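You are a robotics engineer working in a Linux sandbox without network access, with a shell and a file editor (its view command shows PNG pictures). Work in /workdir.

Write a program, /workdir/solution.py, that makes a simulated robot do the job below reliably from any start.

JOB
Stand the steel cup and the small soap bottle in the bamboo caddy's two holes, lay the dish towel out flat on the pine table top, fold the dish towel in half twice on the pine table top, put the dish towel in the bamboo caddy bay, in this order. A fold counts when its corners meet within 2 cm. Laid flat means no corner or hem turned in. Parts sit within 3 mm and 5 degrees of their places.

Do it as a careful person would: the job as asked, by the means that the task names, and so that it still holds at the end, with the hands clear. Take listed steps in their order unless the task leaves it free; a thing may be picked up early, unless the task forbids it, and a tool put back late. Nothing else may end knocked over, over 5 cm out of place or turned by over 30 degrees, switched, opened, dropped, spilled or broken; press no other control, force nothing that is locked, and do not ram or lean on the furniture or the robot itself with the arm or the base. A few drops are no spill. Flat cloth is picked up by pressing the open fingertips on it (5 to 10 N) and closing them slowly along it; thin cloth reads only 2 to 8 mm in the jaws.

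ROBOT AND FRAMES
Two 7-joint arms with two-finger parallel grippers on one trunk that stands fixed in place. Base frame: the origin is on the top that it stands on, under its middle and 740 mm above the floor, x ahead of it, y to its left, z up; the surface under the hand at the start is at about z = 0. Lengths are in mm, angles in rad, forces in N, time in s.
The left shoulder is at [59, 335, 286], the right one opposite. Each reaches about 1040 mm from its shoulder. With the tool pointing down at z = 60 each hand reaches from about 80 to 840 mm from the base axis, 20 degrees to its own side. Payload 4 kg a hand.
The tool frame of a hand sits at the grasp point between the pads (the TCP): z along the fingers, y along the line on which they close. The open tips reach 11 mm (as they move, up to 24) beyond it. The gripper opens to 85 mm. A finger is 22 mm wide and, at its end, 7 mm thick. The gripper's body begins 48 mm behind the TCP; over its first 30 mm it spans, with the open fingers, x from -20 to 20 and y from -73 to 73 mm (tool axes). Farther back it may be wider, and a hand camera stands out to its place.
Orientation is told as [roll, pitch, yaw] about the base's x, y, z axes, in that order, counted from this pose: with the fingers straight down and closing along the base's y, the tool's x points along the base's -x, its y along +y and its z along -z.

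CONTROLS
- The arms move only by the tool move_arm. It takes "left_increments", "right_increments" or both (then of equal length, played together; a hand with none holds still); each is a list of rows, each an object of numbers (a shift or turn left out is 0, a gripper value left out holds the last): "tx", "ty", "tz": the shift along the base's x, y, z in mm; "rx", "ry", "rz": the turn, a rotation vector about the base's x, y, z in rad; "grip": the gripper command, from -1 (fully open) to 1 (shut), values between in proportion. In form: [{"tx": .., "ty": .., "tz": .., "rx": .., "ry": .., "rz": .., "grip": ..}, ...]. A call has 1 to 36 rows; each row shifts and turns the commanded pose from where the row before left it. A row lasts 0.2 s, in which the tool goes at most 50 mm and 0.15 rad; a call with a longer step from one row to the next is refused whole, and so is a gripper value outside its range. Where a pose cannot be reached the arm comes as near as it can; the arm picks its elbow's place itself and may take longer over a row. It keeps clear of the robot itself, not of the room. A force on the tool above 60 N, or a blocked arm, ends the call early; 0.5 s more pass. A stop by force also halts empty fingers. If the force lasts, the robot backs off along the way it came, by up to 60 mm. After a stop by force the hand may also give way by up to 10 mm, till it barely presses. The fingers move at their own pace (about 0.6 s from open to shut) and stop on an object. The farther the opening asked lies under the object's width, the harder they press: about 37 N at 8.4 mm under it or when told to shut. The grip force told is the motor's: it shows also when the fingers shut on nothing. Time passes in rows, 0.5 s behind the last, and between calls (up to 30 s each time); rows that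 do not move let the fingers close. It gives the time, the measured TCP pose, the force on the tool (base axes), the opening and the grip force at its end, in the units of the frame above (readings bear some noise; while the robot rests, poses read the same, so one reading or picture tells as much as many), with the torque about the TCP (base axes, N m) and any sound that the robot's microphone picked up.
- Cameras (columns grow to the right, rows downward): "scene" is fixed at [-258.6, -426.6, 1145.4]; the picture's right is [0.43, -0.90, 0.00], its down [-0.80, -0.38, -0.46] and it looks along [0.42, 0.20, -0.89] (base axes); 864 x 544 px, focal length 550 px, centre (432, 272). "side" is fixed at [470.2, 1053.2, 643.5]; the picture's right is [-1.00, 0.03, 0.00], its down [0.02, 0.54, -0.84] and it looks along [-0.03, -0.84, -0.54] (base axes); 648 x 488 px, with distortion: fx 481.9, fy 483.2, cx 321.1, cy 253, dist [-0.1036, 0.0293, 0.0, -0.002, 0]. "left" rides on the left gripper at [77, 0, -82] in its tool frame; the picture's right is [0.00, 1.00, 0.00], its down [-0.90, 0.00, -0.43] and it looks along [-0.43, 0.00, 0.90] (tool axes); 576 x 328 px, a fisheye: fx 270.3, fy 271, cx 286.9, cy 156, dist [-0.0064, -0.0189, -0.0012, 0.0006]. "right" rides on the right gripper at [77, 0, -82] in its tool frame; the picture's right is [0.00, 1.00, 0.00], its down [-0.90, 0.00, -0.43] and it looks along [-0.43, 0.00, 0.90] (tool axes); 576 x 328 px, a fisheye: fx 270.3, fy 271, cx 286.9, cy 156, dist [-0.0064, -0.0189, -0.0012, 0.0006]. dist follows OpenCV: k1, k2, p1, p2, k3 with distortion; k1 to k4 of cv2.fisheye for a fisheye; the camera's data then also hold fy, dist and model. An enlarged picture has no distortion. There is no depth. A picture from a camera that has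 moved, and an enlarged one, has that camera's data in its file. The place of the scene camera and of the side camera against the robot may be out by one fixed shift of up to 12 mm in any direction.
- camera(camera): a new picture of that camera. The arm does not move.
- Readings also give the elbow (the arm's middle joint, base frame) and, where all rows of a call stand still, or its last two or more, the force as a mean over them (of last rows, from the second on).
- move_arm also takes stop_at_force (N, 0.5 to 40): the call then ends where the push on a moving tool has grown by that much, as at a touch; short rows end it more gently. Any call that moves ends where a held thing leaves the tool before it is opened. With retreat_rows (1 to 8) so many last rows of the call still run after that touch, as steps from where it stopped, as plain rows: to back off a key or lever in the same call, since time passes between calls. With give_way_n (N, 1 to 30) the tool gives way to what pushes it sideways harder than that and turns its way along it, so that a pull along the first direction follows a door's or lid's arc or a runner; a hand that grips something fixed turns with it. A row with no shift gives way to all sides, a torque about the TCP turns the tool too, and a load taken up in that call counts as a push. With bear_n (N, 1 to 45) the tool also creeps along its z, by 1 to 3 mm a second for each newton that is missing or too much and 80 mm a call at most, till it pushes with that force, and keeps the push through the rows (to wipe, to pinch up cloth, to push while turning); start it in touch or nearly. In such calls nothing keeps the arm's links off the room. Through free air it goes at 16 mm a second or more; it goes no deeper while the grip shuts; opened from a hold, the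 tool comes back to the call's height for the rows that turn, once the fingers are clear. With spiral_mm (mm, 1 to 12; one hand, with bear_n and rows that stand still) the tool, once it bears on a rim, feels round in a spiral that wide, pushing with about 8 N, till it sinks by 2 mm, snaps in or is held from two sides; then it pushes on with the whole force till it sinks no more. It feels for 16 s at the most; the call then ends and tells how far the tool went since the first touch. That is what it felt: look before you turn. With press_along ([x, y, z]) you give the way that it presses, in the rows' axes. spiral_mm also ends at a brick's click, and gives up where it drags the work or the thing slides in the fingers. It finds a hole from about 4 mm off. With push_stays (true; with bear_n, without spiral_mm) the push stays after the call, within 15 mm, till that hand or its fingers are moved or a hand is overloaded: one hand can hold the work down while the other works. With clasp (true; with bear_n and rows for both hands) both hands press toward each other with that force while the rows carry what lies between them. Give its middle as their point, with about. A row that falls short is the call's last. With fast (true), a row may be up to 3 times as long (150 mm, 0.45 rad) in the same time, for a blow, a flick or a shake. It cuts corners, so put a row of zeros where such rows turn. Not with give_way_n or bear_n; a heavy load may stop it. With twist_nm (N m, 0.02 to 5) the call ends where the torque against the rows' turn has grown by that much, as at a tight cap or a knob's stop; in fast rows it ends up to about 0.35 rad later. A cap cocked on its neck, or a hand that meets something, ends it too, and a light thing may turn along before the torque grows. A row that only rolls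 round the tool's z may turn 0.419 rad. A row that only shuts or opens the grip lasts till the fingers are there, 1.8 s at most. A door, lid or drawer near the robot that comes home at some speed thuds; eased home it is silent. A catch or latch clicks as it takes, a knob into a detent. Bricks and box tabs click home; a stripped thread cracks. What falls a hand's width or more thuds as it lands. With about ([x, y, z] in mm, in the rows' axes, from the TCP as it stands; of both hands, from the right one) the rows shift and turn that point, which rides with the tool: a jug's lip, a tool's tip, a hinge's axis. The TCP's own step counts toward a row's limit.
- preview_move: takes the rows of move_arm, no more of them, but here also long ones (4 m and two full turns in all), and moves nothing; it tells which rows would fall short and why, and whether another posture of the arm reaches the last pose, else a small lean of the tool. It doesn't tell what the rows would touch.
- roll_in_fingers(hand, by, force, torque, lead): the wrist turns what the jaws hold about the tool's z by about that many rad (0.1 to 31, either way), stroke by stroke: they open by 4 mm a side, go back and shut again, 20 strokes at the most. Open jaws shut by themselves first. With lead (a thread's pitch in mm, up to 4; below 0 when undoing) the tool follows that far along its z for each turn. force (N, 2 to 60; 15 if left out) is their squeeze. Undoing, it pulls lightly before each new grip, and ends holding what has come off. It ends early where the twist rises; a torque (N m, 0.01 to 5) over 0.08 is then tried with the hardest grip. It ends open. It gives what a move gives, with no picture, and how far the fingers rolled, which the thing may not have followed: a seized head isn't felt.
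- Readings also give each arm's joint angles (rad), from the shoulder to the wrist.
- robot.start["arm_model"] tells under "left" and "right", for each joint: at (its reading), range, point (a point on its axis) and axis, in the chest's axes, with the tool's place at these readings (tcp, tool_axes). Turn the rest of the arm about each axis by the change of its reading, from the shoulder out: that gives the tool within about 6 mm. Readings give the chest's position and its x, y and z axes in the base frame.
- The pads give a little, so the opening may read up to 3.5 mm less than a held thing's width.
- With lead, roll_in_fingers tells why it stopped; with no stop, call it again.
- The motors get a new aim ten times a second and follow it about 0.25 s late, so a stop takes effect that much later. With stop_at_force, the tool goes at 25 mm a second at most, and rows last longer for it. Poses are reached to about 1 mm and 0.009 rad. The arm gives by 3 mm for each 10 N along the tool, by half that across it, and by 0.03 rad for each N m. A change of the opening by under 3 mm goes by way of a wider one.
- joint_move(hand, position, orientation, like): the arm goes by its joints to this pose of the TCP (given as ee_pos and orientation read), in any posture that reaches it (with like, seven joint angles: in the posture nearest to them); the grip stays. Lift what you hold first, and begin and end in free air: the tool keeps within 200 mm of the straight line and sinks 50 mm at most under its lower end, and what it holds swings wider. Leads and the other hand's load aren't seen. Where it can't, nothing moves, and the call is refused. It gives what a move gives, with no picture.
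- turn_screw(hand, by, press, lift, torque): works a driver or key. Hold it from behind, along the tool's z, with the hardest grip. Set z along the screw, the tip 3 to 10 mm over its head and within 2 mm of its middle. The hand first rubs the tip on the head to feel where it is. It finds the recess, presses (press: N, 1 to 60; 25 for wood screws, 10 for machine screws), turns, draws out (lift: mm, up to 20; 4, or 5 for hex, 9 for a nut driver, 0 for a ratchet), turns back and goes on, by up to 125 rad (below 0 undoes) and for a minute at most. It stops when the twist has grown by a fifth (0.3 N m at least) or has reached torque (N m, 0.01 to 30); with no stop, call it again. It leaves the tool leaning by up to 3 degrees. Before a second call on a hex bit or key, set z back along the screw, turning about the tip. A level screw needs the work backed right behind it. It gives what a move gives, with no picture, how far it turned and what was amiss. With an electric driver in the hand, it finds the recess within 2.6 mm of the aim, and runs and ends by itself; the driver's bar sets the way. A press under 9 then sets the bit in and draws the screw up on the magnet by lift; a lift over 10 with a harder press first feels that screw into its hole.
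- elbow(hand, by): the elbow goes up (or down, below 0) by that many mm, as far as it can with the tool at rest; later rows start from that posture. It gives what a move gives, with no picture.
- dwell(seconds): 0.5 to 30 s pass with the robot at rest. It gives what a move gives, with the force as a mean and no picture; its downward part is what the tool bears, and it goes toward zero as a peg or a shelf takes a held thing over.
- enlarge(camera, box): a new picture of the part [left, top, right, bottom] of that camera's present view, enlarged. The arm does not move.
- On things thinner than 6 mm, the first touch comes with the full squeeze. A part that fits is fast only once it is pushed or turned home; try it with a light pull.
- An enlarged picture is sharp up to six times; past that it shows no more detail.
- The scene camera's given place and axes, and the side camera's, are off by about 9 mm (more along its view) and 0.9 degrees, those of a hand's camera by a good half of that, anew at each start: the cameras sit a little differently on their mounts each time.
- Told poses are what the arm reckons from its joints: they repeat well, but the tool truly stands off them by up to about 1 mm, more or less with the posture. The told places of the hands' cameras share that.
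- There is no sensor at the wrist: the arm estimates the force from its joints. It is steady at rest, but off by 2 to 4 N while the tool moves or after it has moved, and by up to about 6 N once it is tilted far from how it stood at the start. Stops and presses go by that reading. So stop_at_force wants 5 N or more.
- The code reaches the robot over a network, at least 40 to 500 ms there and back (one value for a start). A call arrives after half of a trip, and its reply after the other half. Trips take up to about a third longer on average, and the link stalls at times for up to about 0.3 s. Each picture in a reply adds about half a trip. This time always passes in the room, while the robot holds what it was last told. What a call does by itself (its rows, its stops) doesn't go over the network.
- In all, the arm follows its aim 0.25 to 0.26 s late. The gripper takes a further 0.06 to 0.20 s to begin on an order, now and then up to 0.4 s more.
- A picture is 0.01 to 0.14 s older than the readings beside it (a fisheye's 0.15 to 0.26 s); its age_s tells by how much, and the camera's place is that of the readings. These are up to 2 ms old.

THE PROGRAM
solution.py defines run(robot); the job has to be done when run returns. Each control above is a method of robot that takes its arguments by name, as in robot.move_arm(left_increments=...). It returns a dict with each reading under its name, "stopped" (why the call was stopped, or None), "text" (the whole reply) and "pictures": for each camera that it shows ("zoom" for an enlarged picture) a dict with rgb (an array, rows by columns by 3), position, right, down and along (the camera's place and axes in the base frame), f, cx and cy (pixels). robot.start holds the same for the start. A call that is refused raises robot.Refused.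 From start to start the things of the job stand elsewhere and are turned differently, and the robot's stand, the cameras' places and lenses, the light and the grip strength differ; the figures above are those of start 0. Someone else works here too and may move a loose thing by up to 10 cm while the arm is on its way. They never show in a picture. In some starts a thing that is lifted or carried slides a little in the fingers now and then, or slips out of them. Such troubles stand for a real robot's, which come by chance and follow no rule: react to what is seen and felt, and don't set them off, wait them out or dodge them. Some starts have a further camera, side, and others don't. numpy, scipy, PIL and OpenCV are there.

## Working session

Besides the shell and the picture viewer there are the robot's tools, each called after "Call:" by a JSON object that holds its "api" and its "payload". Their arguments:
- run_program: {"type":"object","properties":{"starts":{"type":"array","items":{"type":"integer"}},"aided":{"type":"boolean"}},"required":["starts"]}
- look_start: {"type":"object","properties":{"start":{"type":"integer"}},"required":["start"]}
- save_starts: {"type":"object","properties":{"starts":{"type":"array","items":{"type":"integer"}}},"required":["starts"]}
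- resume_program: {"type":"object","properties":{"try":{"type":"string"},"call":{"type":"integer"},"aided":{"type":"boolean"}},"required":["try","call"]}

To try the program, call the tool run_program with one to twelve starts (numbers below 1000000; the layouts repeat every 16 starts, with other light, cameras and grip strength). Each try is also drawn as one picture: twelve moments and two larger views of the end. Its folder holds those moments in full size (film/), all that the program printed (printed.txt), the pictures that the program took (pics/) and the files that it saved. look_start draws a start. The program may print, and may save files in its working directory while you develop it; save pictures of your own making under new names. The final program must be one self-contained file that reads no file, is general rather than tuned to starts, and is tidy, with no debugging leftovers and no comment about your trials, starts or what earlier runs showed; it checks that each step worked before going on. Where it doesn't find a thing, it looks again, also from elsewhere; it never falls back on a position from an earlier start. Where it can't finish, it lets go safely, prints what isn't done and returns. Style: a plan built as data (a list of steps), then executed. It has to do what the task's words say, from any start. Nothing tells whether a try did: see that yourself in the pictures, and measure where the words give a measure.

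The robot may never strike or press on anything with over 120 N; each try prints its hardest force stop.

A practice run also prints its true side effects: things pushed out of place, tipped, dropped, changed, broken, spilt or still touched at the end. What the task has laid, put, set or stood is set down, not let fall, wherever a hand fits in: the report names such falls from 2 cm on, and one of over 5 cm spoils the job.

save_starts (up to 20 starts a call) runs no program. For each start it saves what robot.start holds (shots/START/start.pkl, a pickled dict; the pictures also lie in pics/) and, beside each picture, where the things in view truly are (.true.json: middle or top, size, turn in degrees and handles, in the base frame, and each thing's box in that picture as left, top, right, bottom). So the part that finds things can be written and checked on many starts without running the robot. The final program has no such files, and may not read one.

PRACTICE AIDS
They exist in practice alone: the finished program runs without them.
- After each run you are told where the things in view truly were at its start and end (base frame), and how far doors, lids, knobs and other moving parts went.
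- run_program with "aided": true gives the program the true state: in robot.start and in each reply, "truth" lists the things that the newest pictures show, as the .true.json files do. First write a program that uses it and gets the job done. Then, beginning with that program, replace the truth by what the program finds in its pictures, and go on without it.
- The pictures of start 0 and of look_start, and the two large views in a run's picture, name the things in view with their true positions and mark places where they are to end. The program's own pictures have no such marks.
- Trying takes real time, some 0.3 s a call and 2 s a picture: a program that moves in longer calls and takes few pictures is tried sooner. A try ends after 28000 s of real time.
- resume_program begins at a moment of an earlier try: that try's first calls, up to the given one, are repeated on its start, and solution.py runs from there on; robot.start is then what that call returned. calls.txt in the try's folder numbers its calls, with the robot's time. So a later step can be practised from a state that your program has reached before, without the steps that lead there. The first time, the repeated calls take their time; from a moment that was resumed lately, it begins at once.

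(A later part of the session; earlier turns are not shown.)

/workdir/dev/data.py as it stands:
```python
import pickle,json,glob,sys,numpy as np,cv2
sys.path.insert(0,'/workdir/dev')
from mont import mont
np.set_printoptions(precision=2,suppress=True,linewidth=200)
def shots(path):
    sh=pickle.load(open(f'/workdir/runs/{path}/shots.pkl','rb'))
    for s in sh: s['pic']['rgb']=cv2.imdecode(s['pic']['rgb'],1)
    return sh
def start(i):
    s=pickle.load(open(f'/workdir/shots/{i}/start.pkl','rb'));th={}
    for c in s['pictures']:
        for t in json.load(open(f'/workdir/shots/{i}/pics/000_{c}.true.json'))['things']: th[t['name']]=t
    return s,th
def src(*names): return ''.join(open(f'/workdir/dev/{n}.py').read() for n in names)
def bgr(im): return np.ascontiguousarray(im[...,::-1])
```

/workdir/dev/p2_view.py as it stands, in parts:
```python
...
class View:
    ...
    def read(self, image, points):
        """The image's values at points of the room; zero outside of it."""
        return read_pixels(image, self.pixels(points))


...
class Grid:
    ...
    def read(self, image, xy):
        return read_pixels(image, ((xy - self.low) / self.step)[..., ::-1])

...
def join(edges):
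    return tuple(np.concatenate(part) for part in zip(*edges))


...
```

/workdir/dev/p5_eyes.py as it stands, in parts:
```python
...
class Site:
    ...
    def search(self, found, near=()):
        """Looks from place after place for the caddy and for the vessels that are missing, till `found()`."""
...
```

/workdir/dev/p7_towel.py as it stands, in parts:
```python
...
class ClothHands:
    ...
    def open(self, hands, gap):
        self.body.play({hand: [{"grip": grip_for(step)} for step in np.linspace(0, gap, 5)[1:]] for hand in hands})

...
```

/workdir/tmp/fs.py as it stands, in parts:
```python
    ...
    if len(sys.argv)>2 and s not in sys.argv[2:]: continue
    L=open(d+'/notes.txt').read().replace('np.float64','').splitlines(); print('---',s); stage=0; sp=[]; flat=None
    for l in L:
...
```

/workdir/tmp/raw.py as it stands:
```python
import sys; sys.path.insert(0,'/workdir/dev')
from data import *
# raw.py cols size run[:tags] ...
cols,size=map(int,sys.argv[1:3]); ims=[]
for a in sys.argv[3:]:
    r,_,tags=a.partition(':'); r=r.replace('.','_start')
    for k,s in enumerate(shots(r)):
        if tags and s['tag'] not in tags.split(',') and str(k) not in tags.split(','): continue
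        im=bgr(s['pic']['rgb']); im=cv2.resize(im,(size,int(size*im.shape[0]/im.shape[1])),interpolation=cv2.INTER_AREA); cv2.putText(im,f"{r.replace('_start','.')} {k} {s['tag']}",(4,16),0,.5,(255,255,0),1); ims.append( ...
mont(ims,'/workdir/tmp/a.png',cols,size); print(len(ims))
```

```bash
cd /workdir; python tmp/fs.py 044; grep -h "X skew" runs/044*/notes.txt | tr '\n' ' '
```

```text
--- 240
{inset2: 72, bite3: B42, off3: 18, drift: 0}
   X skew 1.2
#3:0.24 pull #5:0.72 L0 #8:0.95 f2.6 z[1,1,4,1] L2 #12:1.0 f1.3 z[3,19,2,4]
  fold1  #16 L c1 mv(131,  1,z21) top( -9, 16,z 1) | R mv(131, -3,z 3) top(  3,  4,z 1) P 27 5 box[421. 154.]
  grip2  #18 L c1 mv( 12,-33,z35) top( -5, 28,z 1) | R mv( -1,  7,z 3) top(  3,  4,z 1) P 44 5 
  land2  #20 a@(458,-162,z 1) b( -3, -4,z 3) c( 21, 30,z31) d( 10, 69,z13) top 41 ALL 75 
  fold2  #22 a@(458,-162,z 1) b( -3, -4,z 3) c(  9, 17,z 4) d( -5,  2,z16) top 18 ALL 24 box[212. 153.]
  grip3  #26 a@(461,-151,z 1) b(  7, -2,z10) c(  9, 21,z21) d( -7, 23,z49) top 49 ALL 54 
   X stance ((0, 0), 0)
  rim    #27 a@(405,-398,z38) b(  1, -7,z227) c(-14, -6,z243) d(-22,-25,z264) top 270 ALL 228 
  in     #28 a@(400,-376,z12) b(130,-25,z 7) c(114,-28,z21) d(108,-47,z43) top 50 ALL 132 
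  stow   #29 a@(400,-377,z12) b(135,-28,z 7) c(120,-27,z22) d(136,-45,z29) top 35 ALL 144 box[212. 165.]
--- 241
{inset2: 72, bite3: B42, off3: 18, drift: 15}
   X skew 8.0
#3:0.24 pull #5:0.45 TROUBLE the towel seems to have moved #9:0.46 L0 #12:0.62 L2 #16:0.82 f7.2 z[1,3,10,28] L2 #20:0.98 f2.3 z[4,1,1,17] L2 #24:0.99 f1.7 z[1,19,5,1]
  fold1  #28 L c1 mv(138,  3,z21) top(-12, 11,z 1) | R mv(132,  6,z18) top( 36, 11,z18) P 26 38 box[425. 155.]
  grip2  #30 L c1 mv( 12,-36,z35) top( -2, 20,z 1) | R mv( -1,  4,z21) top( 36, 10,z19) P 39 37 
  land2  #32 a@(493,-185,z19) b(-36,-12,z24) c( -7,  1,z30) d(-19, 34,z27) top 47 ALL 49 
  fold2  #34 a@(496,-242,z18) b(-33,-16,z16) c(-14, 11,z36) d(-31, 42,z16) top 36 ALL 58 box[196. 156.]
  grip3  #38 a@(482,-217,z29) b(-11,-24,z33) c(  2, 31,z34) d( -7, 27,z22) top 45 ALL 57 
   X stance ((0, 0), -0.3)
  rim    #39 a@(392,-483,z261) b( 14,-17,z282) c(-32, -1,z258) d(-25,-14,z242) top 282 ALL 56 
  in     #40 a@(515,-482,z40) b( 18,-11,z57) c(-25,  7,z47) d(-26, -3,z38) top 57 ALL 49 
  stow   #41 a@(549,-484,z26) b( 14,-20,z21) c(-22, -8,z45) d(-47,-24,z28) top 45 ALL 62 box[206. 154.]
--- 242
{inset2: 72, bite3: B42, off3: 0, drift: 15}
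#3:0.2 pull #5:0.65 TROUBLE the towel is not in the fingers #8:0.65 L2 #13:0.63 L2 #17:0.55 pull #19:0.54 L1 #25:0.47 pull END 
--- 243
{inset2: 62, bite3: B42, off3: 0, drift: 0}
   X skew 2.2
#3:0.23 pull #5:0.82 f5.7 z[1,1,5,5] L0 #10:0.97 f2.1 z[1,1,8,5] L2 #14:1.0 f0.8 z[1,20,1,6]
  fold1  #18 L c1 mv(134,  2,z21) top( -3,  8,z 1) | R mv(132, -1,z 4) top(  5,  5,z 2) P 22 7 box[423. 155.]
  grip2  #20 L c1 mv( 33,-55,z29) top(-26, 17,z23) | R mv( -1,  6,z 3) top(  5,  5,z 2) P 32 7 
  land2  #22 a@(460,-163,z 3) b( -5, -5,z 4) c( 33, 20,z38) d(  9, 37,z25) top 52 ALL 57 
  fold2  #24 a@(460,-164,z 1) b( -5, -5,z 3) c( 22,  5,z 5) d(  1,  1,z30) top 30 ALL 33 box[210. 154.]
  grip3  #28 a@(475,-148,z18) b(  9, -5,z30) c( 24, 12,z28) d( -3, 31,z59) top 59 ALL 51 
   X stance ((0, 0), 0)
  rim    #29 a@(406,-394,z245) b(-12, -1,z259) c(-16, 22,z252) d(-69, 23,z258) top 275 ALL 74 
  in     #30 a@(531,-393,z31) b(  0, 13,z45) c(-14, 24,z42) d(-62,  8,z34) top 58 ALL 63 
  stow   #31 a@(549,-400,z 7) b( 10,  8,z13) c( -6, 20,z12) d( -9,-10,z34) top 37 ALL 37 box[222. 153.]
--- 244
{inset2: 72, bite3: B50, off3: 0, drift: 15}
   X skew 0.8
#3:0.24 pull #5:0.69 L0 #9:0.8 f13.3 z[4,1,2,1] L2 #13:0.99 f0.6 z[5,17,4,12]
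  fold1  #17 L c1 mv(130,  1,z19) top(  2,  4,z 1) | R mv(129, -1,z 5) top(  3,  6,z 1) P 19 8 box[423. 153.]
  grip2  #19 L c1 mv( 16,-42,z39) top( -3, 25,z 6) | R mv(  0,  4,z 5) top(  3,  6,z 1) P 42 8 
  land2  #21 a@(454, -64,z 1) b( -3, -6,z 2) c( 21, 29,z41) d( 16, 65,z20) top 41 ALL 76 
  fold2  #23 a@(454, -64,z 1) b( -3, -6,z 1) c(  9, -2,z 4) d(  9,  8,z26) top 26 ALL 31 box[214. 153.]
  grip3  #27 a@(470, -52,z13) b( -5,  0,z29) c( -2,  4,z31) d(-12, 36,z44) top 52 ALL 49 
   X stance ((0, 0), 0)
  rim    #28 a@(374,-292,z255) b( -3, -7,z264) c( -7, -2,z264) d(-54,-11,z274) top 275 ALL 58 
  in     #29 a@(486,-296,z22) b( -4, -4,z42) c( -9,  3,z42) d(-51, -7,z52) top 55 ALL 60 
  stow   #30 a@(493,-303,z 7) b(  4,  0,z 7) c( -2,  0,z12) d( -9, -5,z28) top 39 ALL 25 box[212. 160.]
--- 245
{inset2: 72, bite3: B42, off3: 0, drift: 0}
#3:0.22 pull #5:0.58 L1 #10:0.54 pull #12:0.73 L0 #16:0.89 f5.5 z[1,3,3,10] L2 #20:1.0 f0.5 z[3,9,1,13] END 
--- 246
{inset2: 62, bite3: B50, off3: 18, drift: 0}
   X skew -4.4
#3:0.23 pull #5:0.77 L0 #8:0.93 f2.9 z[3,1,2,1] L2 #12:1.0 f0.6 z[1,16,2,8]
  fold1  #16 L c1 mv(148,  5,z18) top( -1, 11,z 1) | R mv(133,  3,z 5) top(  1,  5,z 1) P 20 6 box[421. 154.]
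  grip2  #18 L c1 mv(  5,-20,z33) top( -3, -7,z 7) | R mv( -1,  4,z 5) top(  1,  5,z 1) P 27 6 
  land2  #20 a@(455,-161,z 1) b( -1, -5,z 2) c( 13, 53,z39) d( 10, 52,z15) top 39 ALL 70 
  fold2  #22 a@(455,-161,z 1) b( -1, -5,z 2) c(  2, -4,z 4) d(  5,  1,z11) top 15 ALL 12 box[210. 152.]
  grip3  #26 a@(454,-145,z 1) b(  8,  3,z10) c( 22,  8,z30) d( 13, 45,z49) top 59 ALL 67 
   X stance ((0, 0), 0)
  rim    #27 a@(377,-368,z49) b( 37,-41,z235) c( 28,-27,z263) d( -9,-45,z270) top 270 ALL 226 
  in     #28 a@(372,-356,z 8) b(167,-35,z23) c(146,-44,z43) d(106,-54,z48) top 59 ALL 171 
  stow   #29 a@(372,-355,z 8) b(171,-46,z13) c(165,-53,z 7) d(163,-65,z25) top 36 ALL 177 box[208. 163.]
--- 248
{inset2: 62, bite3: B50, off3: 0, drift: 15}
   X skew -3.7
#3:0.26 pull #5:0.66 L0 #8:0.92 f2.6 z[1,1,7,1] L2 #12:0.99 f2.5 z[4,24,1,7] L2 #17:0.99 f2.1 z[1,1,1,1] L2 #21:1.0 f1.0 z[4,23,5,13]
  fold1  #25 L c1 mv(136,  3,z24) top(-10, 11,z 1) | R mv(130, -1,z 5) top(  2,  3,z 1) P 27 5 box[423. 154.]
  grip2  #27 L c1 mv( 23,-52,z32) top(-32, 23,z 8) | R mv(  0,  5,z 6) top(  2,  3,z 1) P 46 6 
  land2  #29 a@(458,-161,z 1) b( -2, -2,z 4) c( 35, 30,z20) d(  4, 52,z14) top 35 ALL 55 
  fold2  #31 a@(458,-161,z 1) b( -2, -2,z 3) c( 29, 15,z 4) d(  9, 16,z39) top 39 ALL 42 box[208. 153.]
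  grip3  #35 a@(480,-156,z 1) b(  2, -4,z 1) c( 13, 25,z21) d(-19, 22,z43) top 50 ALL 54 
   X stance ((0, 0), 0)
  rim    #36 a@(409,-295,z79) b( 31,-77,z232) c( -3,-86,z243) d(-30,-126,z267) top 273 ALL 228 
  in     #37 a@(388,-307,z 9) b(153,-94,z 7) c(123,-82,z20) d(107,-113,z51) top 60 ALL 180 
  stow   #38 a@(387,-307,z 9) b(153,-106,z 7) c(125,-81,z13) d(142,-116,z30) top 45 ALL 186 box[212. 168.]
--- 249
{inset2: 72, bite3: B50, off3: 18, drift: 15}
#3:0.22 pull #5:0.41 L1 #9:0.5 L0 #12:0.44 pull #14:0.42 L2 #18:0.6 TROUBLE the towel is not in the fingers END 
--- 250
{inset2: 72, bite3: B42, off3: 0, drift: 15}
   X skew 1.7
#3:0.26 pull #6:0.76 L2 #10:0.99 f0.9 z[4,15,1,16]
  fold1  #14 L c1 mv(139, 12,z17) top( -6, 13,z 1) | R mv(107,  5,z 1) top( 20, 25,z 1) P 21 32 box[420. 157.]
  grip2  #16 L c1 mv(  9,-28,z37) top(  7, 22,z 1) | R mv( -2,  5,z 1) top( 21, 23,z 1) P 43 31 
  land2  #18 a@(475,-137,z 1) b(-21,-23,z 1) c( -8,  9,z34) d(-14, 48,z11) top 39 ALL 72 
  fold2  #20 a@(475,-137,z 1) b(-21,-23,z 1) c(-15,-14,z 4) d(-27,-15,z26) top 26 ALL 40 box[219. 161.]
  grip3  #24 a@(477,-130,z 1) b(  5,-23,z 1) c( -9,-16,z 2) d(-34, -9,z33) top 63 ALL 52 
   X stance ((0, 0), 0)
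  rim    #25 a@(378,-296,z87) b( 40,-102,z248) c( 54,-94,z247) d( 44,-119,z264) top 277 ALL 218 
  in     #26 a@(409,-275,z23) b( 70,-102,z 7) c( 87,-97,z12) d(108,-150,z59) top 59 ALL 188 
  stow   #27 a@(410,-274,z22) b( 73,-111,z18) c( 89,-107,z19) d(120,-152,z 7) top 47 ALL 194 box[209. 195.]
--- 252
{inset2: 72, bite3: B42, off3: 18, drift: 0}
   X skew 3.3
#3:0.21 pull #6:0.73 L0 #10:0.99 f0.9 z[1,1,4,2]
  fold1  #14 L c0 mv(134,  9,z 9) top( 12,-21,z10) | R mv(118,  4,z 1) top(  6, -2,z 1) P 24 6 box[427. 154.]
  grip2  #16 L c0 mv(  7,-11,z15) top(  7, -7,z14) | R mv(  0,  1,z 1) top(  5, -2,z 1) P 10 5 
  land2  #18 a@(462, -71,z 1) b( -4,  1,z 1) c(  0, 66,z26) d(-15,189,z12) top 41 ALL 190 
  fold2  #20 a@(462, -72,z 1) b( -4,  1,z 1) c( 10, -6,z10) d(-15,178,z 4) top 39 ALL 186 box[265. 164.]
--- 254
{inset2: 72, bite3: B50, off3: 18, drift: 15}
   X skew 2.7
#3:0.2 pull #5:0.56 L1 #9:0.64 L2 #13:0.66 L0 #16:0.99 f1.7 z[1,1,1,5]
  fold1  #21 L c0 mv(112,  5,z 1) top( 12,-21,z 3) | R mv(110,  0,z 8) top(  7, -8,z 1) P 24 13 box[420. 154.]
  grip2  #23 L c0 mv(  8,-29,z31) top( 13,-20,z26) | R mv( -1,  3,z 8) top(  7, -8,z 1) P 24 13 
  land2  #25 a@(461,-114,z 1) b( -7,  8,z 6) c(  8, 58,z26) d( 27, 45,z29) top 40 ALL 64 
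  fold2  #27 a@(461,-114,z 1) b( -8,  8,z 5) c( 11,-10,z 8) d( 21, 12,z 6) top 31 ALL 29 box[215. 160.]
  grip3  #31 a@(473, -75,z15) b(  8,-15,z29) c( 14, -8,z52) d( 14, -6,z44) top 54 ALL 40 
   X stance ((0, 0), 0)
  rim    #32 a@(394,-350,z236) b( 13,  6,z256) c(  0, 15,z280) d(  1, 12,z270) top 280 ALL 46 
  in     #33 a@(506,-352,z18) b( 13,  6,z36) c(  1, 16,z60) d(  3, 13,z50) top 60 ALL 45 
  stow   #34 a@(501,-355,z11) b( 34,  4,z14) c( 47, 25,z13) d( 35, 24,z17) top 51 ALL 53 box[203. 161.]
X skew 1.2 X skew 8.0 X skew 2.2 X skew 0.8 X skew -4.4 X skew -3.7 X skew 1.7 X skew 3.3 X skew 2.7 
```

```bash
cd /workdir; for r in 043_start224 043_start226 043_start234 044_start240 044_start243 044_start244 044_start250; do echo $r; grep -E "^(opened|== spread|take|lay|pull|gap)" runs/$r/notes.txt | sed 's/np.float64//g' | awk '/fold1/{exit} {print}' | head -16 | cut -c1-130; done 2>/dev/null | head -90; python tmp/raw.py 4 450 043.224:opened 043.226:opened 043.234:opened 044.240:opened 044.243:opened 044.244:opened 044.250:opened 043.225:opened
```

```text
043_start224
== spread #3 @9 20 326 427 3|436 393 2|599 332 15|430 287 1 o 0.24 top 73 P 115 175 ALL 289 A0.24 box[271. 162.]
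pull right [479. -27.]
take right [436. 286.] -0.3 0.25 [-1. -1.]
gap [0.0]
== spread #5 @26 59 326 427 3|436 393 2|599 332 15|437 264 5 o 0.25 top 73 P 115 176 ALL 289 A0.26 box[265. 173.]
pull right [479. -33.]
take right [431. 307.] 1.5 0.25 [ 0. -3.]
gap [2.4]
== spread #7 @43 106 277 264 1|438 365 1|657 150 4|480 -74 1 o 0.71 top 43 P 190 286 ALL 441 A0.72 box[401. 275.]
take left [303. 228.] -0.8 0 [ 0. -1.]
take right [473. -40.] -0.7 0 [-2.  0.]
gap [2.8, 2.8]
lay [] 42
== spread #11 @74 178 329 226 1|605 207 1|622 -187 5|337 -175 2 o 0.94 top 19 P 277 285 ALL 506 A0.95 box[416. 296.] flaw2.9
take left [627. 188.] 1.6 0 [-3.  1.]
take right [ 623. -147.] -1.6 0 [0. 0.]
043_start226
== spread #3 @6 8 371 369 2|468 346 1|609 317 2|500 234 1 o 0.2 top 83 P 100 137 ALL 244 A0.20 box[227. 168.]
pull right [485. -72.]
take right [489. 258.] 1.8 0.25 [-2.  2.]
gap [2.0]
== spread #5 @24 51 333 277 1|494 315 1|654 89 3|493 -92 1 o 0.65 top 40 P 165 242 ALL 407 A0.67 box[419. 227.]
take left [353. 235.] -1.1 0 [-2.  3.]
take right [486. -67.] -1.1 0 [-3.  6.]
gap [2.3, 2.3]
lay [] 42
== spread #10 @58 127 344 208 1|602 164 1|583 -230 4|361 -202 1 o 0.89 top 20 P 262 224 ALL 499 A0.91 box[419. 282.] flaw4.1
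take left [615. 143.] 1.5 0 [4. 3.]
take right [ 586. -192.] -1.7 0 [0. 1.]
gap [2.3, 2.3]
lay ['left', 'right'] 42
opened #13 @85 187 622 209 3|353 201 19|336 -209 18|621 -204 1 o 0.99 top 21 P 270 286 ALL 507 
== spread #14 @90 197 620 210 3|333 201 17|325 -209 4|621 -204 1 o 1.0 top 17 P 287 296 ALL 512 A1.02 box[417. 298.] flaw0.9
043_start234
== spread #3 @8 15 367 424 4|493 410 2|641 384 4|450 324 2 o 0.26 top 70 P 127 200 ALL 277 A0.26 box[269. 173.]
pull right [492. -10.]
take right [498. 329.] 1.5 0.5 [0. 0.]
gap [2.7]
== spread #5 @27 57 346 339 1|544 394 1|664 7 3|449 -50 1 o 0.72 top 30 P 205 222 ALL 460 A0.74 box[417. 224.]
take left [561. 361.] -1.3 0 [-3. -1.]
take right [654.  42.] -1.3 0 [0. 2.]
gap [2.7, 2.4]
lay ['left', 'right'] 42
opened #8 @52 119 621 231 4|339 225 18|332 -184 16|621 -183 1 o 0.97 top 19 P 282 289 ALL 506 
== spread #9 @58 130 618 232 4|325 225 9|324 -184 2|620 -183 1 o 0.99 top 9 P 293 296 ALL 509 A1.02 box[418. 298.] flaw0.2
take left [473. 197.] 1.6 0 [-3.  0.]
take right [ 474. -151.] -1.6 0 [1. 0.]
gap [2.7, 2.7]
take left [ 521. -187.] 0.0 0 [0. 1.]
gap [5.1]
044_start240
== spread #3 @8 12 326 427 3|436 393 2|599 332 15|430 287 1 o 0.24 top 73 P 115 175 ALL 289 A0.24 box[279. 158.]
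pull right [478. -33.]
take right [437. 324.] 1.2 0.25 [1. 1.]
gap [2.3]
== spread #5 @24 49 277 271 1|440 361 1|659 143 3|480 -78 1 o 0.72 top 42 P 186 284 ALL 441 A0.73 box[409. 274.]
take left [298. 235.] -1.0 0 [0. 2.]
take right [468. -43.] -0.8 0 [0. 5.]
gap [2.3, 4.0]
lay [] 42
== spread #8 @52 118 344 238 1|604 209 1|600 -186 4|314 -161 1 o 0.95 top 19 P 262 287 ALL 495 A0.97 box[419. 289.] flaw2.6
take left [624. 187.] 1.6 0 [1. 4.]
take right [ 603. -150.] -1.6 0 [-1.  3.]
gap [2.3, 2.3]
lay ['left', 'right'] 42
opened #11 @79 181 622 246 3|365 222 17|334 -169 17|621 -169 4 o 0.98 top 24 P 258 287 ALL 505 
== spread #12 @84 191 622 246 3|338 230 19|325 -169 2|621 -169 4 o 1.0 top 19 P 285 296 ALL 510 A1.02 box[416. 299.] flaw1.3
044_start243
== spread #3 @6 8 301 362 6|411 359 1|559 358 4|456 241 1 o 0.23 top 63 P 110 156 ALL 258 A0.21 box[282. 148.]
pull right [474. -63.]
take right [458. 240.] -0.1 0 [-2.  2.]
gap [7.5]
== spread #5 @22 44 234 233 1|407 336 1|654 143 5|482 -89 5 o 0.82 top 37 P 201 289 ALL 432 A0.83 box[409. 290.] flaw5.7
take left [258. 189.] -0.9 -0.25 [0. 1.]
take right [457. -68.] -0.9 0 [-1.  4.]
gap [2.3, 2.9]
lay [] 42
== spread #10 @53 122 330 243 1|606 211 1|601 -179 8|318 -148 5 o 0.97 top 16 P 278 285 ALL 502 A0.98 box[416. 297.] flaw2.1
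take left [625. 195.] 1.6 0 [0. 3.]
take right [ 604. -142.] -1.6 0 [-3.  4.]
gap [3.1, 2.3]
lay ['left', 'right'] 42
opened #13 @81 196 621 242 1|358 235 18|334 -172 17|616 -167 6 o 0.98 top 21 P 264 282 ALL 504 
== spread #14 @86 207 618 244 1|332 235 20|324 -172 1|616 -167 6 o 1.0 top 20 P 287 292 ALL 509 A1.02 box[414. 297.] flaw0.8
044_start244
== spread #3 @9 20 234 499 4|341 495 1|491 505 13|338 408 1 o 0.24 top 82 P 107 182 ALL 257 A0.23 box[259. 164.]
pull right [449.  96.]
take right [333. 446.] 1.6 0.5 [ 2. -1.]
gap [2.4]
16
```

View /workdir/tmp/a.png

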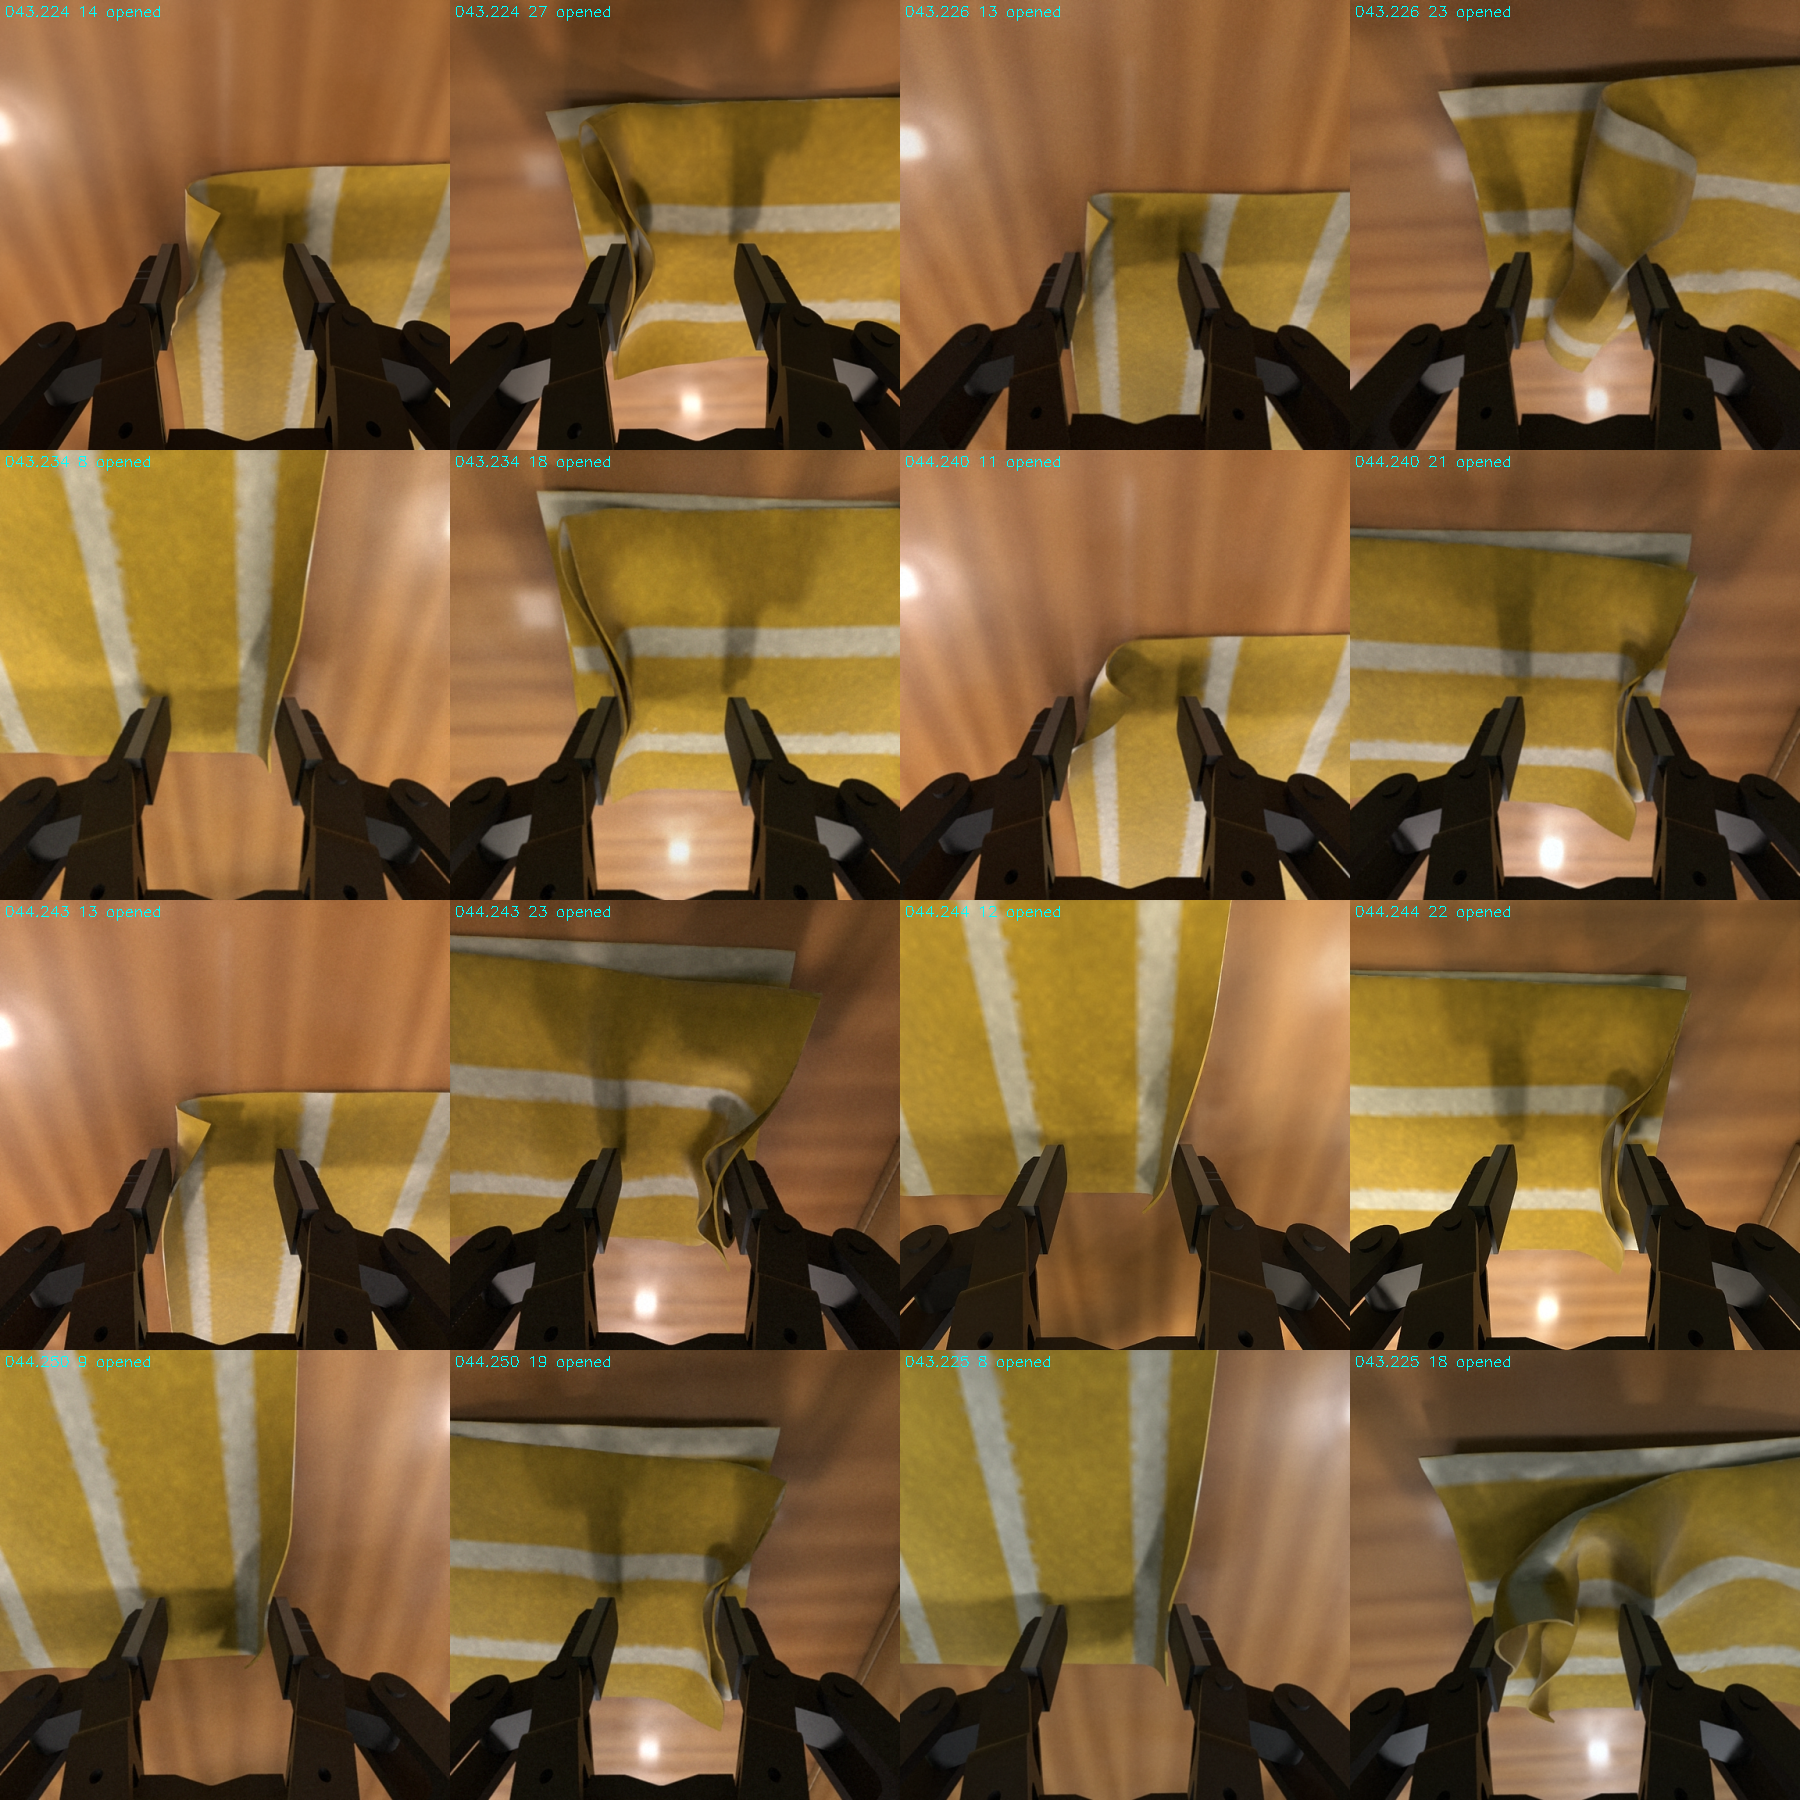

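```bash
cd /workdir; cat > tmp/ear.py <<'E'
import sys,re,glob,numpy as np
for d in sorted(sum((glob.glob(f'/workdir/runs/{r}_start*') for r in sys.argv[1:]),[])):
    L=open(d+'/notes.txt').read().replace('np.float64','').splitlines(); out=[]; c=None; takes=[]; op=None
    for l in L:
        m=re.match(r'== (\w+) #(\d+) @(\d+) (\d+) ((?:-?\d+ -?\d+ -?\d+\|?){4}) o ([\d.]+)',l)
        if m:
            if m[1]!='spread': break
            if c is not None and op:
                tk=[]
                for p in takes[-(1 if op=='P' else 2):]:
                    dd=np.linalg.norm(c[:,:2]-p,axis=1); tk.append(f'c{dd.argmin()}:{dd.min():.0f}')
                out.append(op+'('+','.join(tk)+')')
            c=np.array([p.split() for p in m[5].split('|')],float); takes=[]; op=None
            if float(m[6])>.85:
                D=lambda i,j:np.linalg.norm(c[i]-c[j])
                out.append(f'[{m[6]} z1={c[1,2]:.0f} z3={c[3,2]:.0f} d13={D(1,3)-504:.0f} d02={D(0,2)-504:.0f}]')
                if float(m[6])>.97 and D(1,3)>470 and len(out)>2 and out[-2][:2]=='L2': break
        elif l.startswith('take'): takes.append(np.array(re.search(r'\[(.*?)\]',l)[1].split(),float))
        elif l.startswith('pull'): op='P'
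        elif l.startswith('lay'): op='L'+str(l.count("'")//2)
        elif l.startswith('TROUB'): op=None
    print(d[-12:].replace('_start','.'),' '.join(out)[:230])
E
python tmp/ear.py 040 041 042 043 044
```

```text
040.176 P(c3:39) L2(c1:31,c2:33) [1.0 z1=18 z3=12 d13=-12 d02=1]
040.177 P(c3:40) L2(c1:26,c3:28) L2(c0:43,c3:5) L0(c0:38,c3:29)
040.178 P(c3:24) L2(c1:44,c2:32) [0.99 z1=8 z3=13 d13=-11 d02=5]
040.179 P(c3:36) L0(c0:66,c3:32) L2(c1:39,c2:33) [0.99 z1=7 z3=10 d13=3 d02=3]
040.180 P(c3:4) L0(c0:47,c3:32) [0.96 z1=1 z3=1 d13=-12 d02=-7] L2(c1:36,c2:38) [0.97 z1=9 z3=10 d13=-10 d02=-4]
040.181 P(c3:59) L0(c0:39,c3:112) L1(c1:39,c2:43) [0.89 z1=14 z3=3 d13=-43 d02=-74] L2(c0:42,c3:23) [0.88 z1=1 z3=11 d13=-49 d02=-70]
040.182 P(c3:41) L0(c0:42,c3:38) [0.93 z1=1 z3=1 d13=-12 d02=-6] L2(c1:35,c2:40) [0.99 z1=12 z3=5 d13=1 d02=8]
040.184 P(c3:20) L0(c0:41,c3:33) [0.93 z1=1 z3=1 d13=-8 d02=-11] L2(c1:41,c2:35) [0.99 z1=11 z3=13 d13=-3 d02=5]
040.185 P(c3:88) L0(c0:38,c3:31) [0.97 z1=1 z3=1 d13=-68 d02=-6] L2(c1:34,c2:42) [1.0 z1=11 z3=9 d13=-8 d02=5]
040.186 P(c3:82) L0(c0:41,c3:42) [0.96 z1=1 z3=1 d13=-33 d02=-10] L2(c1:28,c2:38) [1.0 z1=17 z3=6 d13=-12 d02=6]
040.188 P(c3:1) L0(c0:47,c3:43) [0.93 z1=1 z3=2 d13=-13 d02=-5] L2(c1:38,c2:39) [0.99 z1=20 z3=1 d13=-21 d02=3]
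040.190 P(c3:77) L2(c1:28,c2:46) [0.95 z1=16 z3=1 d13=-23 d02=-5] L2(c0:39,c3:41) [0.99 z1=1 z3=6 d13=1 d02=3]
041.192 P(c3:7) L0(c0:46,c3:10) [0.88 z1=1 z3=1 d13=-39 d02=-74] L2(c1:25,c2:40) L2(c0:42,c3:39) [0.98 z1=1 z3=3 d13=-6 d02=2]
041.193 P(c3:39) L0(c0:42,c3:55) L2(c0:35,c2:47) [0.96 z1=24 z3=4 d13=-27 d02=-3] [0.92 z1=24 z3=1 d13=-39 d02=-14] L0(c1:32,c2:34) [0.95 z1=32 z3=1 d13=-42 d02=-12] L2(c0:39,c3:46) [1.0 z1=1 z3=6 d13=-26 d02=6]
041.194 P(c3:31) L0(c0:38,c3:42) [0.93 z1=1 z3=10 d13=-39 d02=-9] L2(c1:25,c2:40) [1.0 z1=18 z3=6 d13=-11 d02=6]
041.195 P(c3:3) L0(c0:63,c3:27) L2(c1:44,c2:35) [0.99 z1=13 z3=8 d13=-2 d02=3]
041.196 P(c3:36) L0(c0:45,c3:32) L2(c1:25,c2:37) [0.99 z1=17 z3=8 d13=-4 d02=2]
041.197 P(c3:53) L2(c1:45,c3:57) L2(c0:43,c3:19) L2(c1:41,c2:27) L0(c1:36,c2:130) L2(c0:40,c3:52) L2(c1:37,c2:8)
041.198 P(c3:39) L0(c0:48,c3:38) [0.87 z1=1 z3=1 d13=-30 d02=-65] L2(c1:23,c2:40) [0.97 z1=20 z3=11 d13=-18 d02=-7] L2(c0:46,c3:40) [0.86 z1=1 z3=4 d13=-82 d02=-18] L2(c1:22,c2:37) [0.99 z1=24 z3=12 d13=-13 d02=6]
041.200 P(c3:41) L0(c0:53,c3:42) [0.91 z1=1 z3=1 d13=-39 d02=-75] L2(c1:27,c2:48) [1.0 z1=20 z3=14 d13=-15 d02=3]
041.201 P(c3:38) L1(c0:43,c3:26) L2(c1:38,c2:6) [0.98 z1=7 z3=1 d13=-12 d02=2]
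041.202 P(c3:35) L0(c0:46,c3:32) [0.97 z1=1 z3=8 d13=-56 d02=0] L2(c1:34,c2:37) [1.0 z1=24 z3=3 d13=-19 d02=8]
041.204 P(c3:39) L0(c0:23,c3:19) [0.98 z1=1 z3=1 d13=-34 d02=-6] L2(c1:37,c2:40) [0.98 z1=7 z3=1 d13=-8 d02=-8]
041.206 P(c3:84) L2(c1:31,c2:42) [0.96 z1=9 z3=1 d13=-20 d02=2] L2(c0:39,c3:39) [1.0 z1=1 z3=8 d13=-1 d02=9]
042.208 P(c3:42) L0(c0:44,c3:40) [0.92 z1=1 z3=1 d13=-37 d02=-8] L2(c1:47,c2:66) [0.95 z1=14 z3=2 d13=-25 d02=-3] L2(c0:62,c3:67) [0.95 z1=1 z3=1 d13=-47 d02=4]
042.209 P(c3:38) P(c3:46) L1(c3:33,c0:123) L0(c2:22,c0:133) L0(c2:60,c0:126)
042.210 P(c3:45) L0(c0:40,c3:31) [0.96 z1=1 z3=13 d13=-17 d02=-8] L2(c1:60,c2:65) [0.99 z1=11 z3=11 d13=-13 d02=4]
042.211 P(c3:40) L0(c0:63,c3:46) [0.94 z1=1 z3=1 d13=-43 d02=-5] L2(c1:46,c2:63) [0.99 z1=17 z3=6 d13=-24 d02=5]
042.212 P(c3:36) L0(c0:44,c3:30) [0.95 z1=1 z3=1 d13=-33 d02=2] L2(c1:35,c2:37) [1.0 z1=8 z3=1 d13=-2 d02=7]
042.213 P(c3:46) L0(c0:33,c3:28) L2(c0:19,c2:36) [0.98 z1=15 z3=4 d13=-21 d02=1]
042.214 P(c3:5) L0(c0:39,c3:40) [0.98 z1=1 z3=1 d13=-47 d02=1] L2(c1:43,c2:42) [1.0 z1=16 z3=7 d13=-6 d02=3]
042.216 P(c3:39) L0(c0:46,c3:33) [0.97 z1=1 z3=4 d13=-19 d02=4] L2(c1:61,c2:63) [0.99 z1=5 z3=6 d13=-3 d02=5]
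042.218 P(c3:46) L2(c1:39,c2:34) [0.99 z1=9 z3=1 d13=-2 d02=6]
042.219 P(c3:1) L0(c0:57,c3:21) L2(c1:63,c2:64) [0.98 z1=1 z3=2 d13=-11 d02=-3]
042.220 P(c3:42) L0(c0:41,c3:20) L2(c1:34,c2:40) [0.99 z1=19 z3=19 d13=-52 d02=8] L2(c0:38,c3:26) [0.98 z1=1 z3=1 d13=-59 d02=6] L2(c1:23,c2:43) [0.99 z1=23 z3=21 d13=-30 d02=7]
042.222 P(c2:64) L1(c1:14,c3:37) L1(c0:37,c3:26) L1(c0:28,c2:41) L1(c1:59,c2:48) L1(c0:33,c2:41)
043.224 P(c3:43) L0(c0:44,c3:35) [0.94 z1=1 z3=2 d13=-37 d02=2] L2(c1:29,c2:40) [0.99 z1=18 z3=2 d13=-12 d02=6]
043.225 P(c3:95) L2(c1:35,c2:40) [0.99 z1=7 z3=12 d13=-15 d02=5]
043.226 P(c3:26) L0(c0:47,c3:26) [0.89 z1=1 z3=1 d13=-66 d02=-5] L2(c1:25,c2:38) [1.0 z1=17 z3=1 d13=-7 d02=8]
043.227 P(c3:5) [0.86 z1=1 z3=4 d13=-60 d02=-64] L0(c0:34,c3:40) [0.98 z1=1 z3=2 d13=-3 d02=-13] L2(c1:35,c2:40) [0.99 z1=12 z3=10 d13=3 d02=4]
043.228 P(c3:40) L2(c1:29,c2:37) L2(c0:37,c3:41) [1.0 z1=1 z3=7 d13=-1 d02=2]
043.229 P(c3:41) L2(c1:36,c3:65) L2(c0:39,c3:38) [0.98 z1=1 z3=18 d13=-7 d02=-12]
043.230 P(c3:45) L0(c0:50,c3:36) [0.92 z1=1 z3=1 d13=-52 d02=-0] L2(c1:24,c2:42) [1.0 z1=17 z3=14 d13=-15 d02=7]
043.232 P(c3:42) L0(c0:41,c3:40) [0.92 z1=1 z3=1 d13=-37 d02=-5] L2(c1:30,c2:38) [0.99 z1=18 z3=6 d13=-12 d02=9]
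043.233 P(c2:77) L0(c0:45,c3:76) [0.86 z1=1 z3=1 d13=-94 d02=-8] L2(c1:43,c2:35) [0.95 z1=9 z3=1 d13=-14 d02=-2] [0.93 z1=1 z3=1 d13=-22 d02=-9]
043.234 P(c3:48) L2(c1:37,c2:36) [0.99 z1=9 z3=1 d13=-0 d02=5]
043.236 P(c3:37) L0(c0:49,c3:26) [0.91 z1=1 z3=1 d13=-46 d02=-4] L2(c1:36,c2:36) [1.0 z1=9 z3=1 d13=-12 d02=5]
043.238 P(c3:49) L2(c1:38,c2:41) [0.99 z1=12 z3=2 d13=-3 d02=-2]
044.240 P(c3:38) L0(c0:42,c3:37) [0.95 z1=1 z3=1 d13=-34 d02=-9] L2(c1:30,c2:36) [1.0 z1=19 z3=4 d13=-15 d02=6]
044.241 P(c3:39) L0(c0:46,c3:50) L2(c1:25,c2:38) L2(c0:42,c3:59) [0.98 z1=1 z3=17 d13=-52 d02=1] L2(c1:30,c2:36) [0.99 z1=19 z3=1 d13=-64 d02=2]
044.242 P(c3:42) L2(c1:36,c2:60) L2(c0:37,c2:38) P(c1:14) L1(c1:36,c2:39)
044.243 P(c3:2) L0(c0:50,c3:33) [0.97 z1=1 z3=5 d13=-44 d02=-2] L2(c1:25,c2:37) [1.0 z1=20 z3=6 d13=-12 d02=5]
044.244 P(c3:38) L0(c0:42,c3:38) L2(c1:29,c2:37) [0.99 z1=17 z3=12 d13=-9 d02=1]
044.245 P(c3:46) L1(c0:39,c2:44) P(c1:31) L0(c0:39,c3:41) [0.89 z1=3 z3=10 d13=-61 d02=-10] L2(c1:35,c2:32) [1.0 z1=9 z3=13 d13=-7 d02=5]
044.246 P(c1:39) L0(c0:60,c3:36) [0.93 z1=1 z3=1 d13=-38 d02=-3] L2(c1:26,c2:40) [1.0 z1=16 z3=8 d13=-5 d02=6]
044.248 P(c3:42) L0(c0:40,c3:37) [0.92 z1=1 z3=1 d13=-54 d02=-7] L2(c1:44,c2:35) [0.99 z1=24 z3=7 d13=-29 d02=6]
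044.249 P(c2:76) L1(c0:31,c2:35) L0(c0:115,c3:91) P(c1:98) L2(c1:55,c2:22)
044.250 P(c3:39) L2(c1:29,c2:31) [0.99 z1=15 z3=16 d13=-24 d02=1]
044.252 P(c3:7) L0(c0:42,c3:35) [0.99 z1=1 z3=2 d13=-6 d02=-2]
044.254 P(c2:55) L1(c0:50,c2:40) L2(c0:31,c3:37) L0(c0:41,c3:38) [0.99 z1=1 z3=5 d13=-24 d02=-1]
```

```bash
cd /workdir; grep -n -i "hang" dev/e2[0-9].py dev/e3[0-4].py dev/p8_v[1-4].py | cut -c1-220 | head -20; sed -n '/^def sloping/,/^class/p;/^SCOOP/p;/^INTO_BAY/p' dev/p8_v2.py | head -30; sed -n '/class Stower/,$p' dev/p8_v2.py | diff - <(sed -n '/class Stower/,$p' dev/p8_v1.py) | head -30; grep -l "^== stow\|^stow" runs/*/notes.txt | cut -d/ -f2 | tr '\n' ' '
```

```text
dev/e24.py:14:            x.snap(tag,p=x.b.pose(V.get('hand','right')).p*[1,1,.5] if tag!='hang1' else (400,x.b.pose('right').p[1]+190,80),r=75 if tag!='hang1' else 120); note('   '+pairs(),x.b.gap(V.get('hand','right'))
dev/e25.py:54:    held=S.hang(t.cloth.sides()[1],S.doubling)
dev/e25.py:107:    b.move({h:path(p,high,xx)[:3]},stride=25,rest=3); peek(x,t,h,'hang2'); b.move({h:path(p,high,xx)[3:6]},stride=18,rest=2); peek(x,t,h,'mid2')
dev/p8_v3.py:50:        """Poses that lift a pinched line till the halves hang from it, and draw them out together."""
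dev/p8_v3.py:82:            watch("hang1", "left")  # dev
dev/p8_v4.py:50:        """Poses that lift a pinched line till the halves hang from it, turn it crosswise and lay the halves down together."""
dev/p8_v4.py:59:        hang = [pose(middle + share * (end + run * AHEAD - middle), 215, share, share * tilt) for share in np.linspace(0, 1, 4)]
dev/p8_v4.py:60:        return [pose(middle, 30, 0, 0), *hang] + [pose(end + share * run * AHEAD, z, 1, share * tilt)
dev/p8_v4.py:88:        watch("hang1", "left")  # dev
SCOOP_SLOPE, SCOOP_GAP, ANCHOR_INSET = 0.6, 40.0, 90.0
INTO_BAY = ((200, 55, SCOOP_SLOPE), (60, 58, 0.8), (-20, 45, 1.05), (-80, 28, 1.25))
def sloping(xy, z, heading, inward, slope, gap=0.0):
    """The pose that has the fingers sloping down in a direction, and the lower one's tip over a point."""
    R = tipped(grip_frame(heading), inward, np.pi / 2 - slope)
    return tips_at(xy + gap / 2 * np.sin(slope) * inward, z, R, gap)


class Stower:
024_start100 024_start101 024_start105 026_start0 027_start0 028_start113 028_start114 028_start116 028_start117 028_start122 029_start128 029_start129 029_start130 029_start131 029_start132 029_start133 029_start136 029_start143 031_start131 038_start144 038_start145 038_start148 038_start153 038_start155 038_start156 038_start158 039_start160 039_start162 039_start163 039_start166 039_start168 039_start169 039_start172 039_start175 040_start179 040_start184 041_start195 041_start200 041_start201 042_start212 042_start213 042_start216 043_start224 043_start225 043_start226 043_start227 043_start229 043_start230 043_start232 043_start233 043_start234 043_start236 043_start238 044_start240 044_start241 044_start243 044_start244 044_start246 044_start248 044_start250 044_start254 
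```

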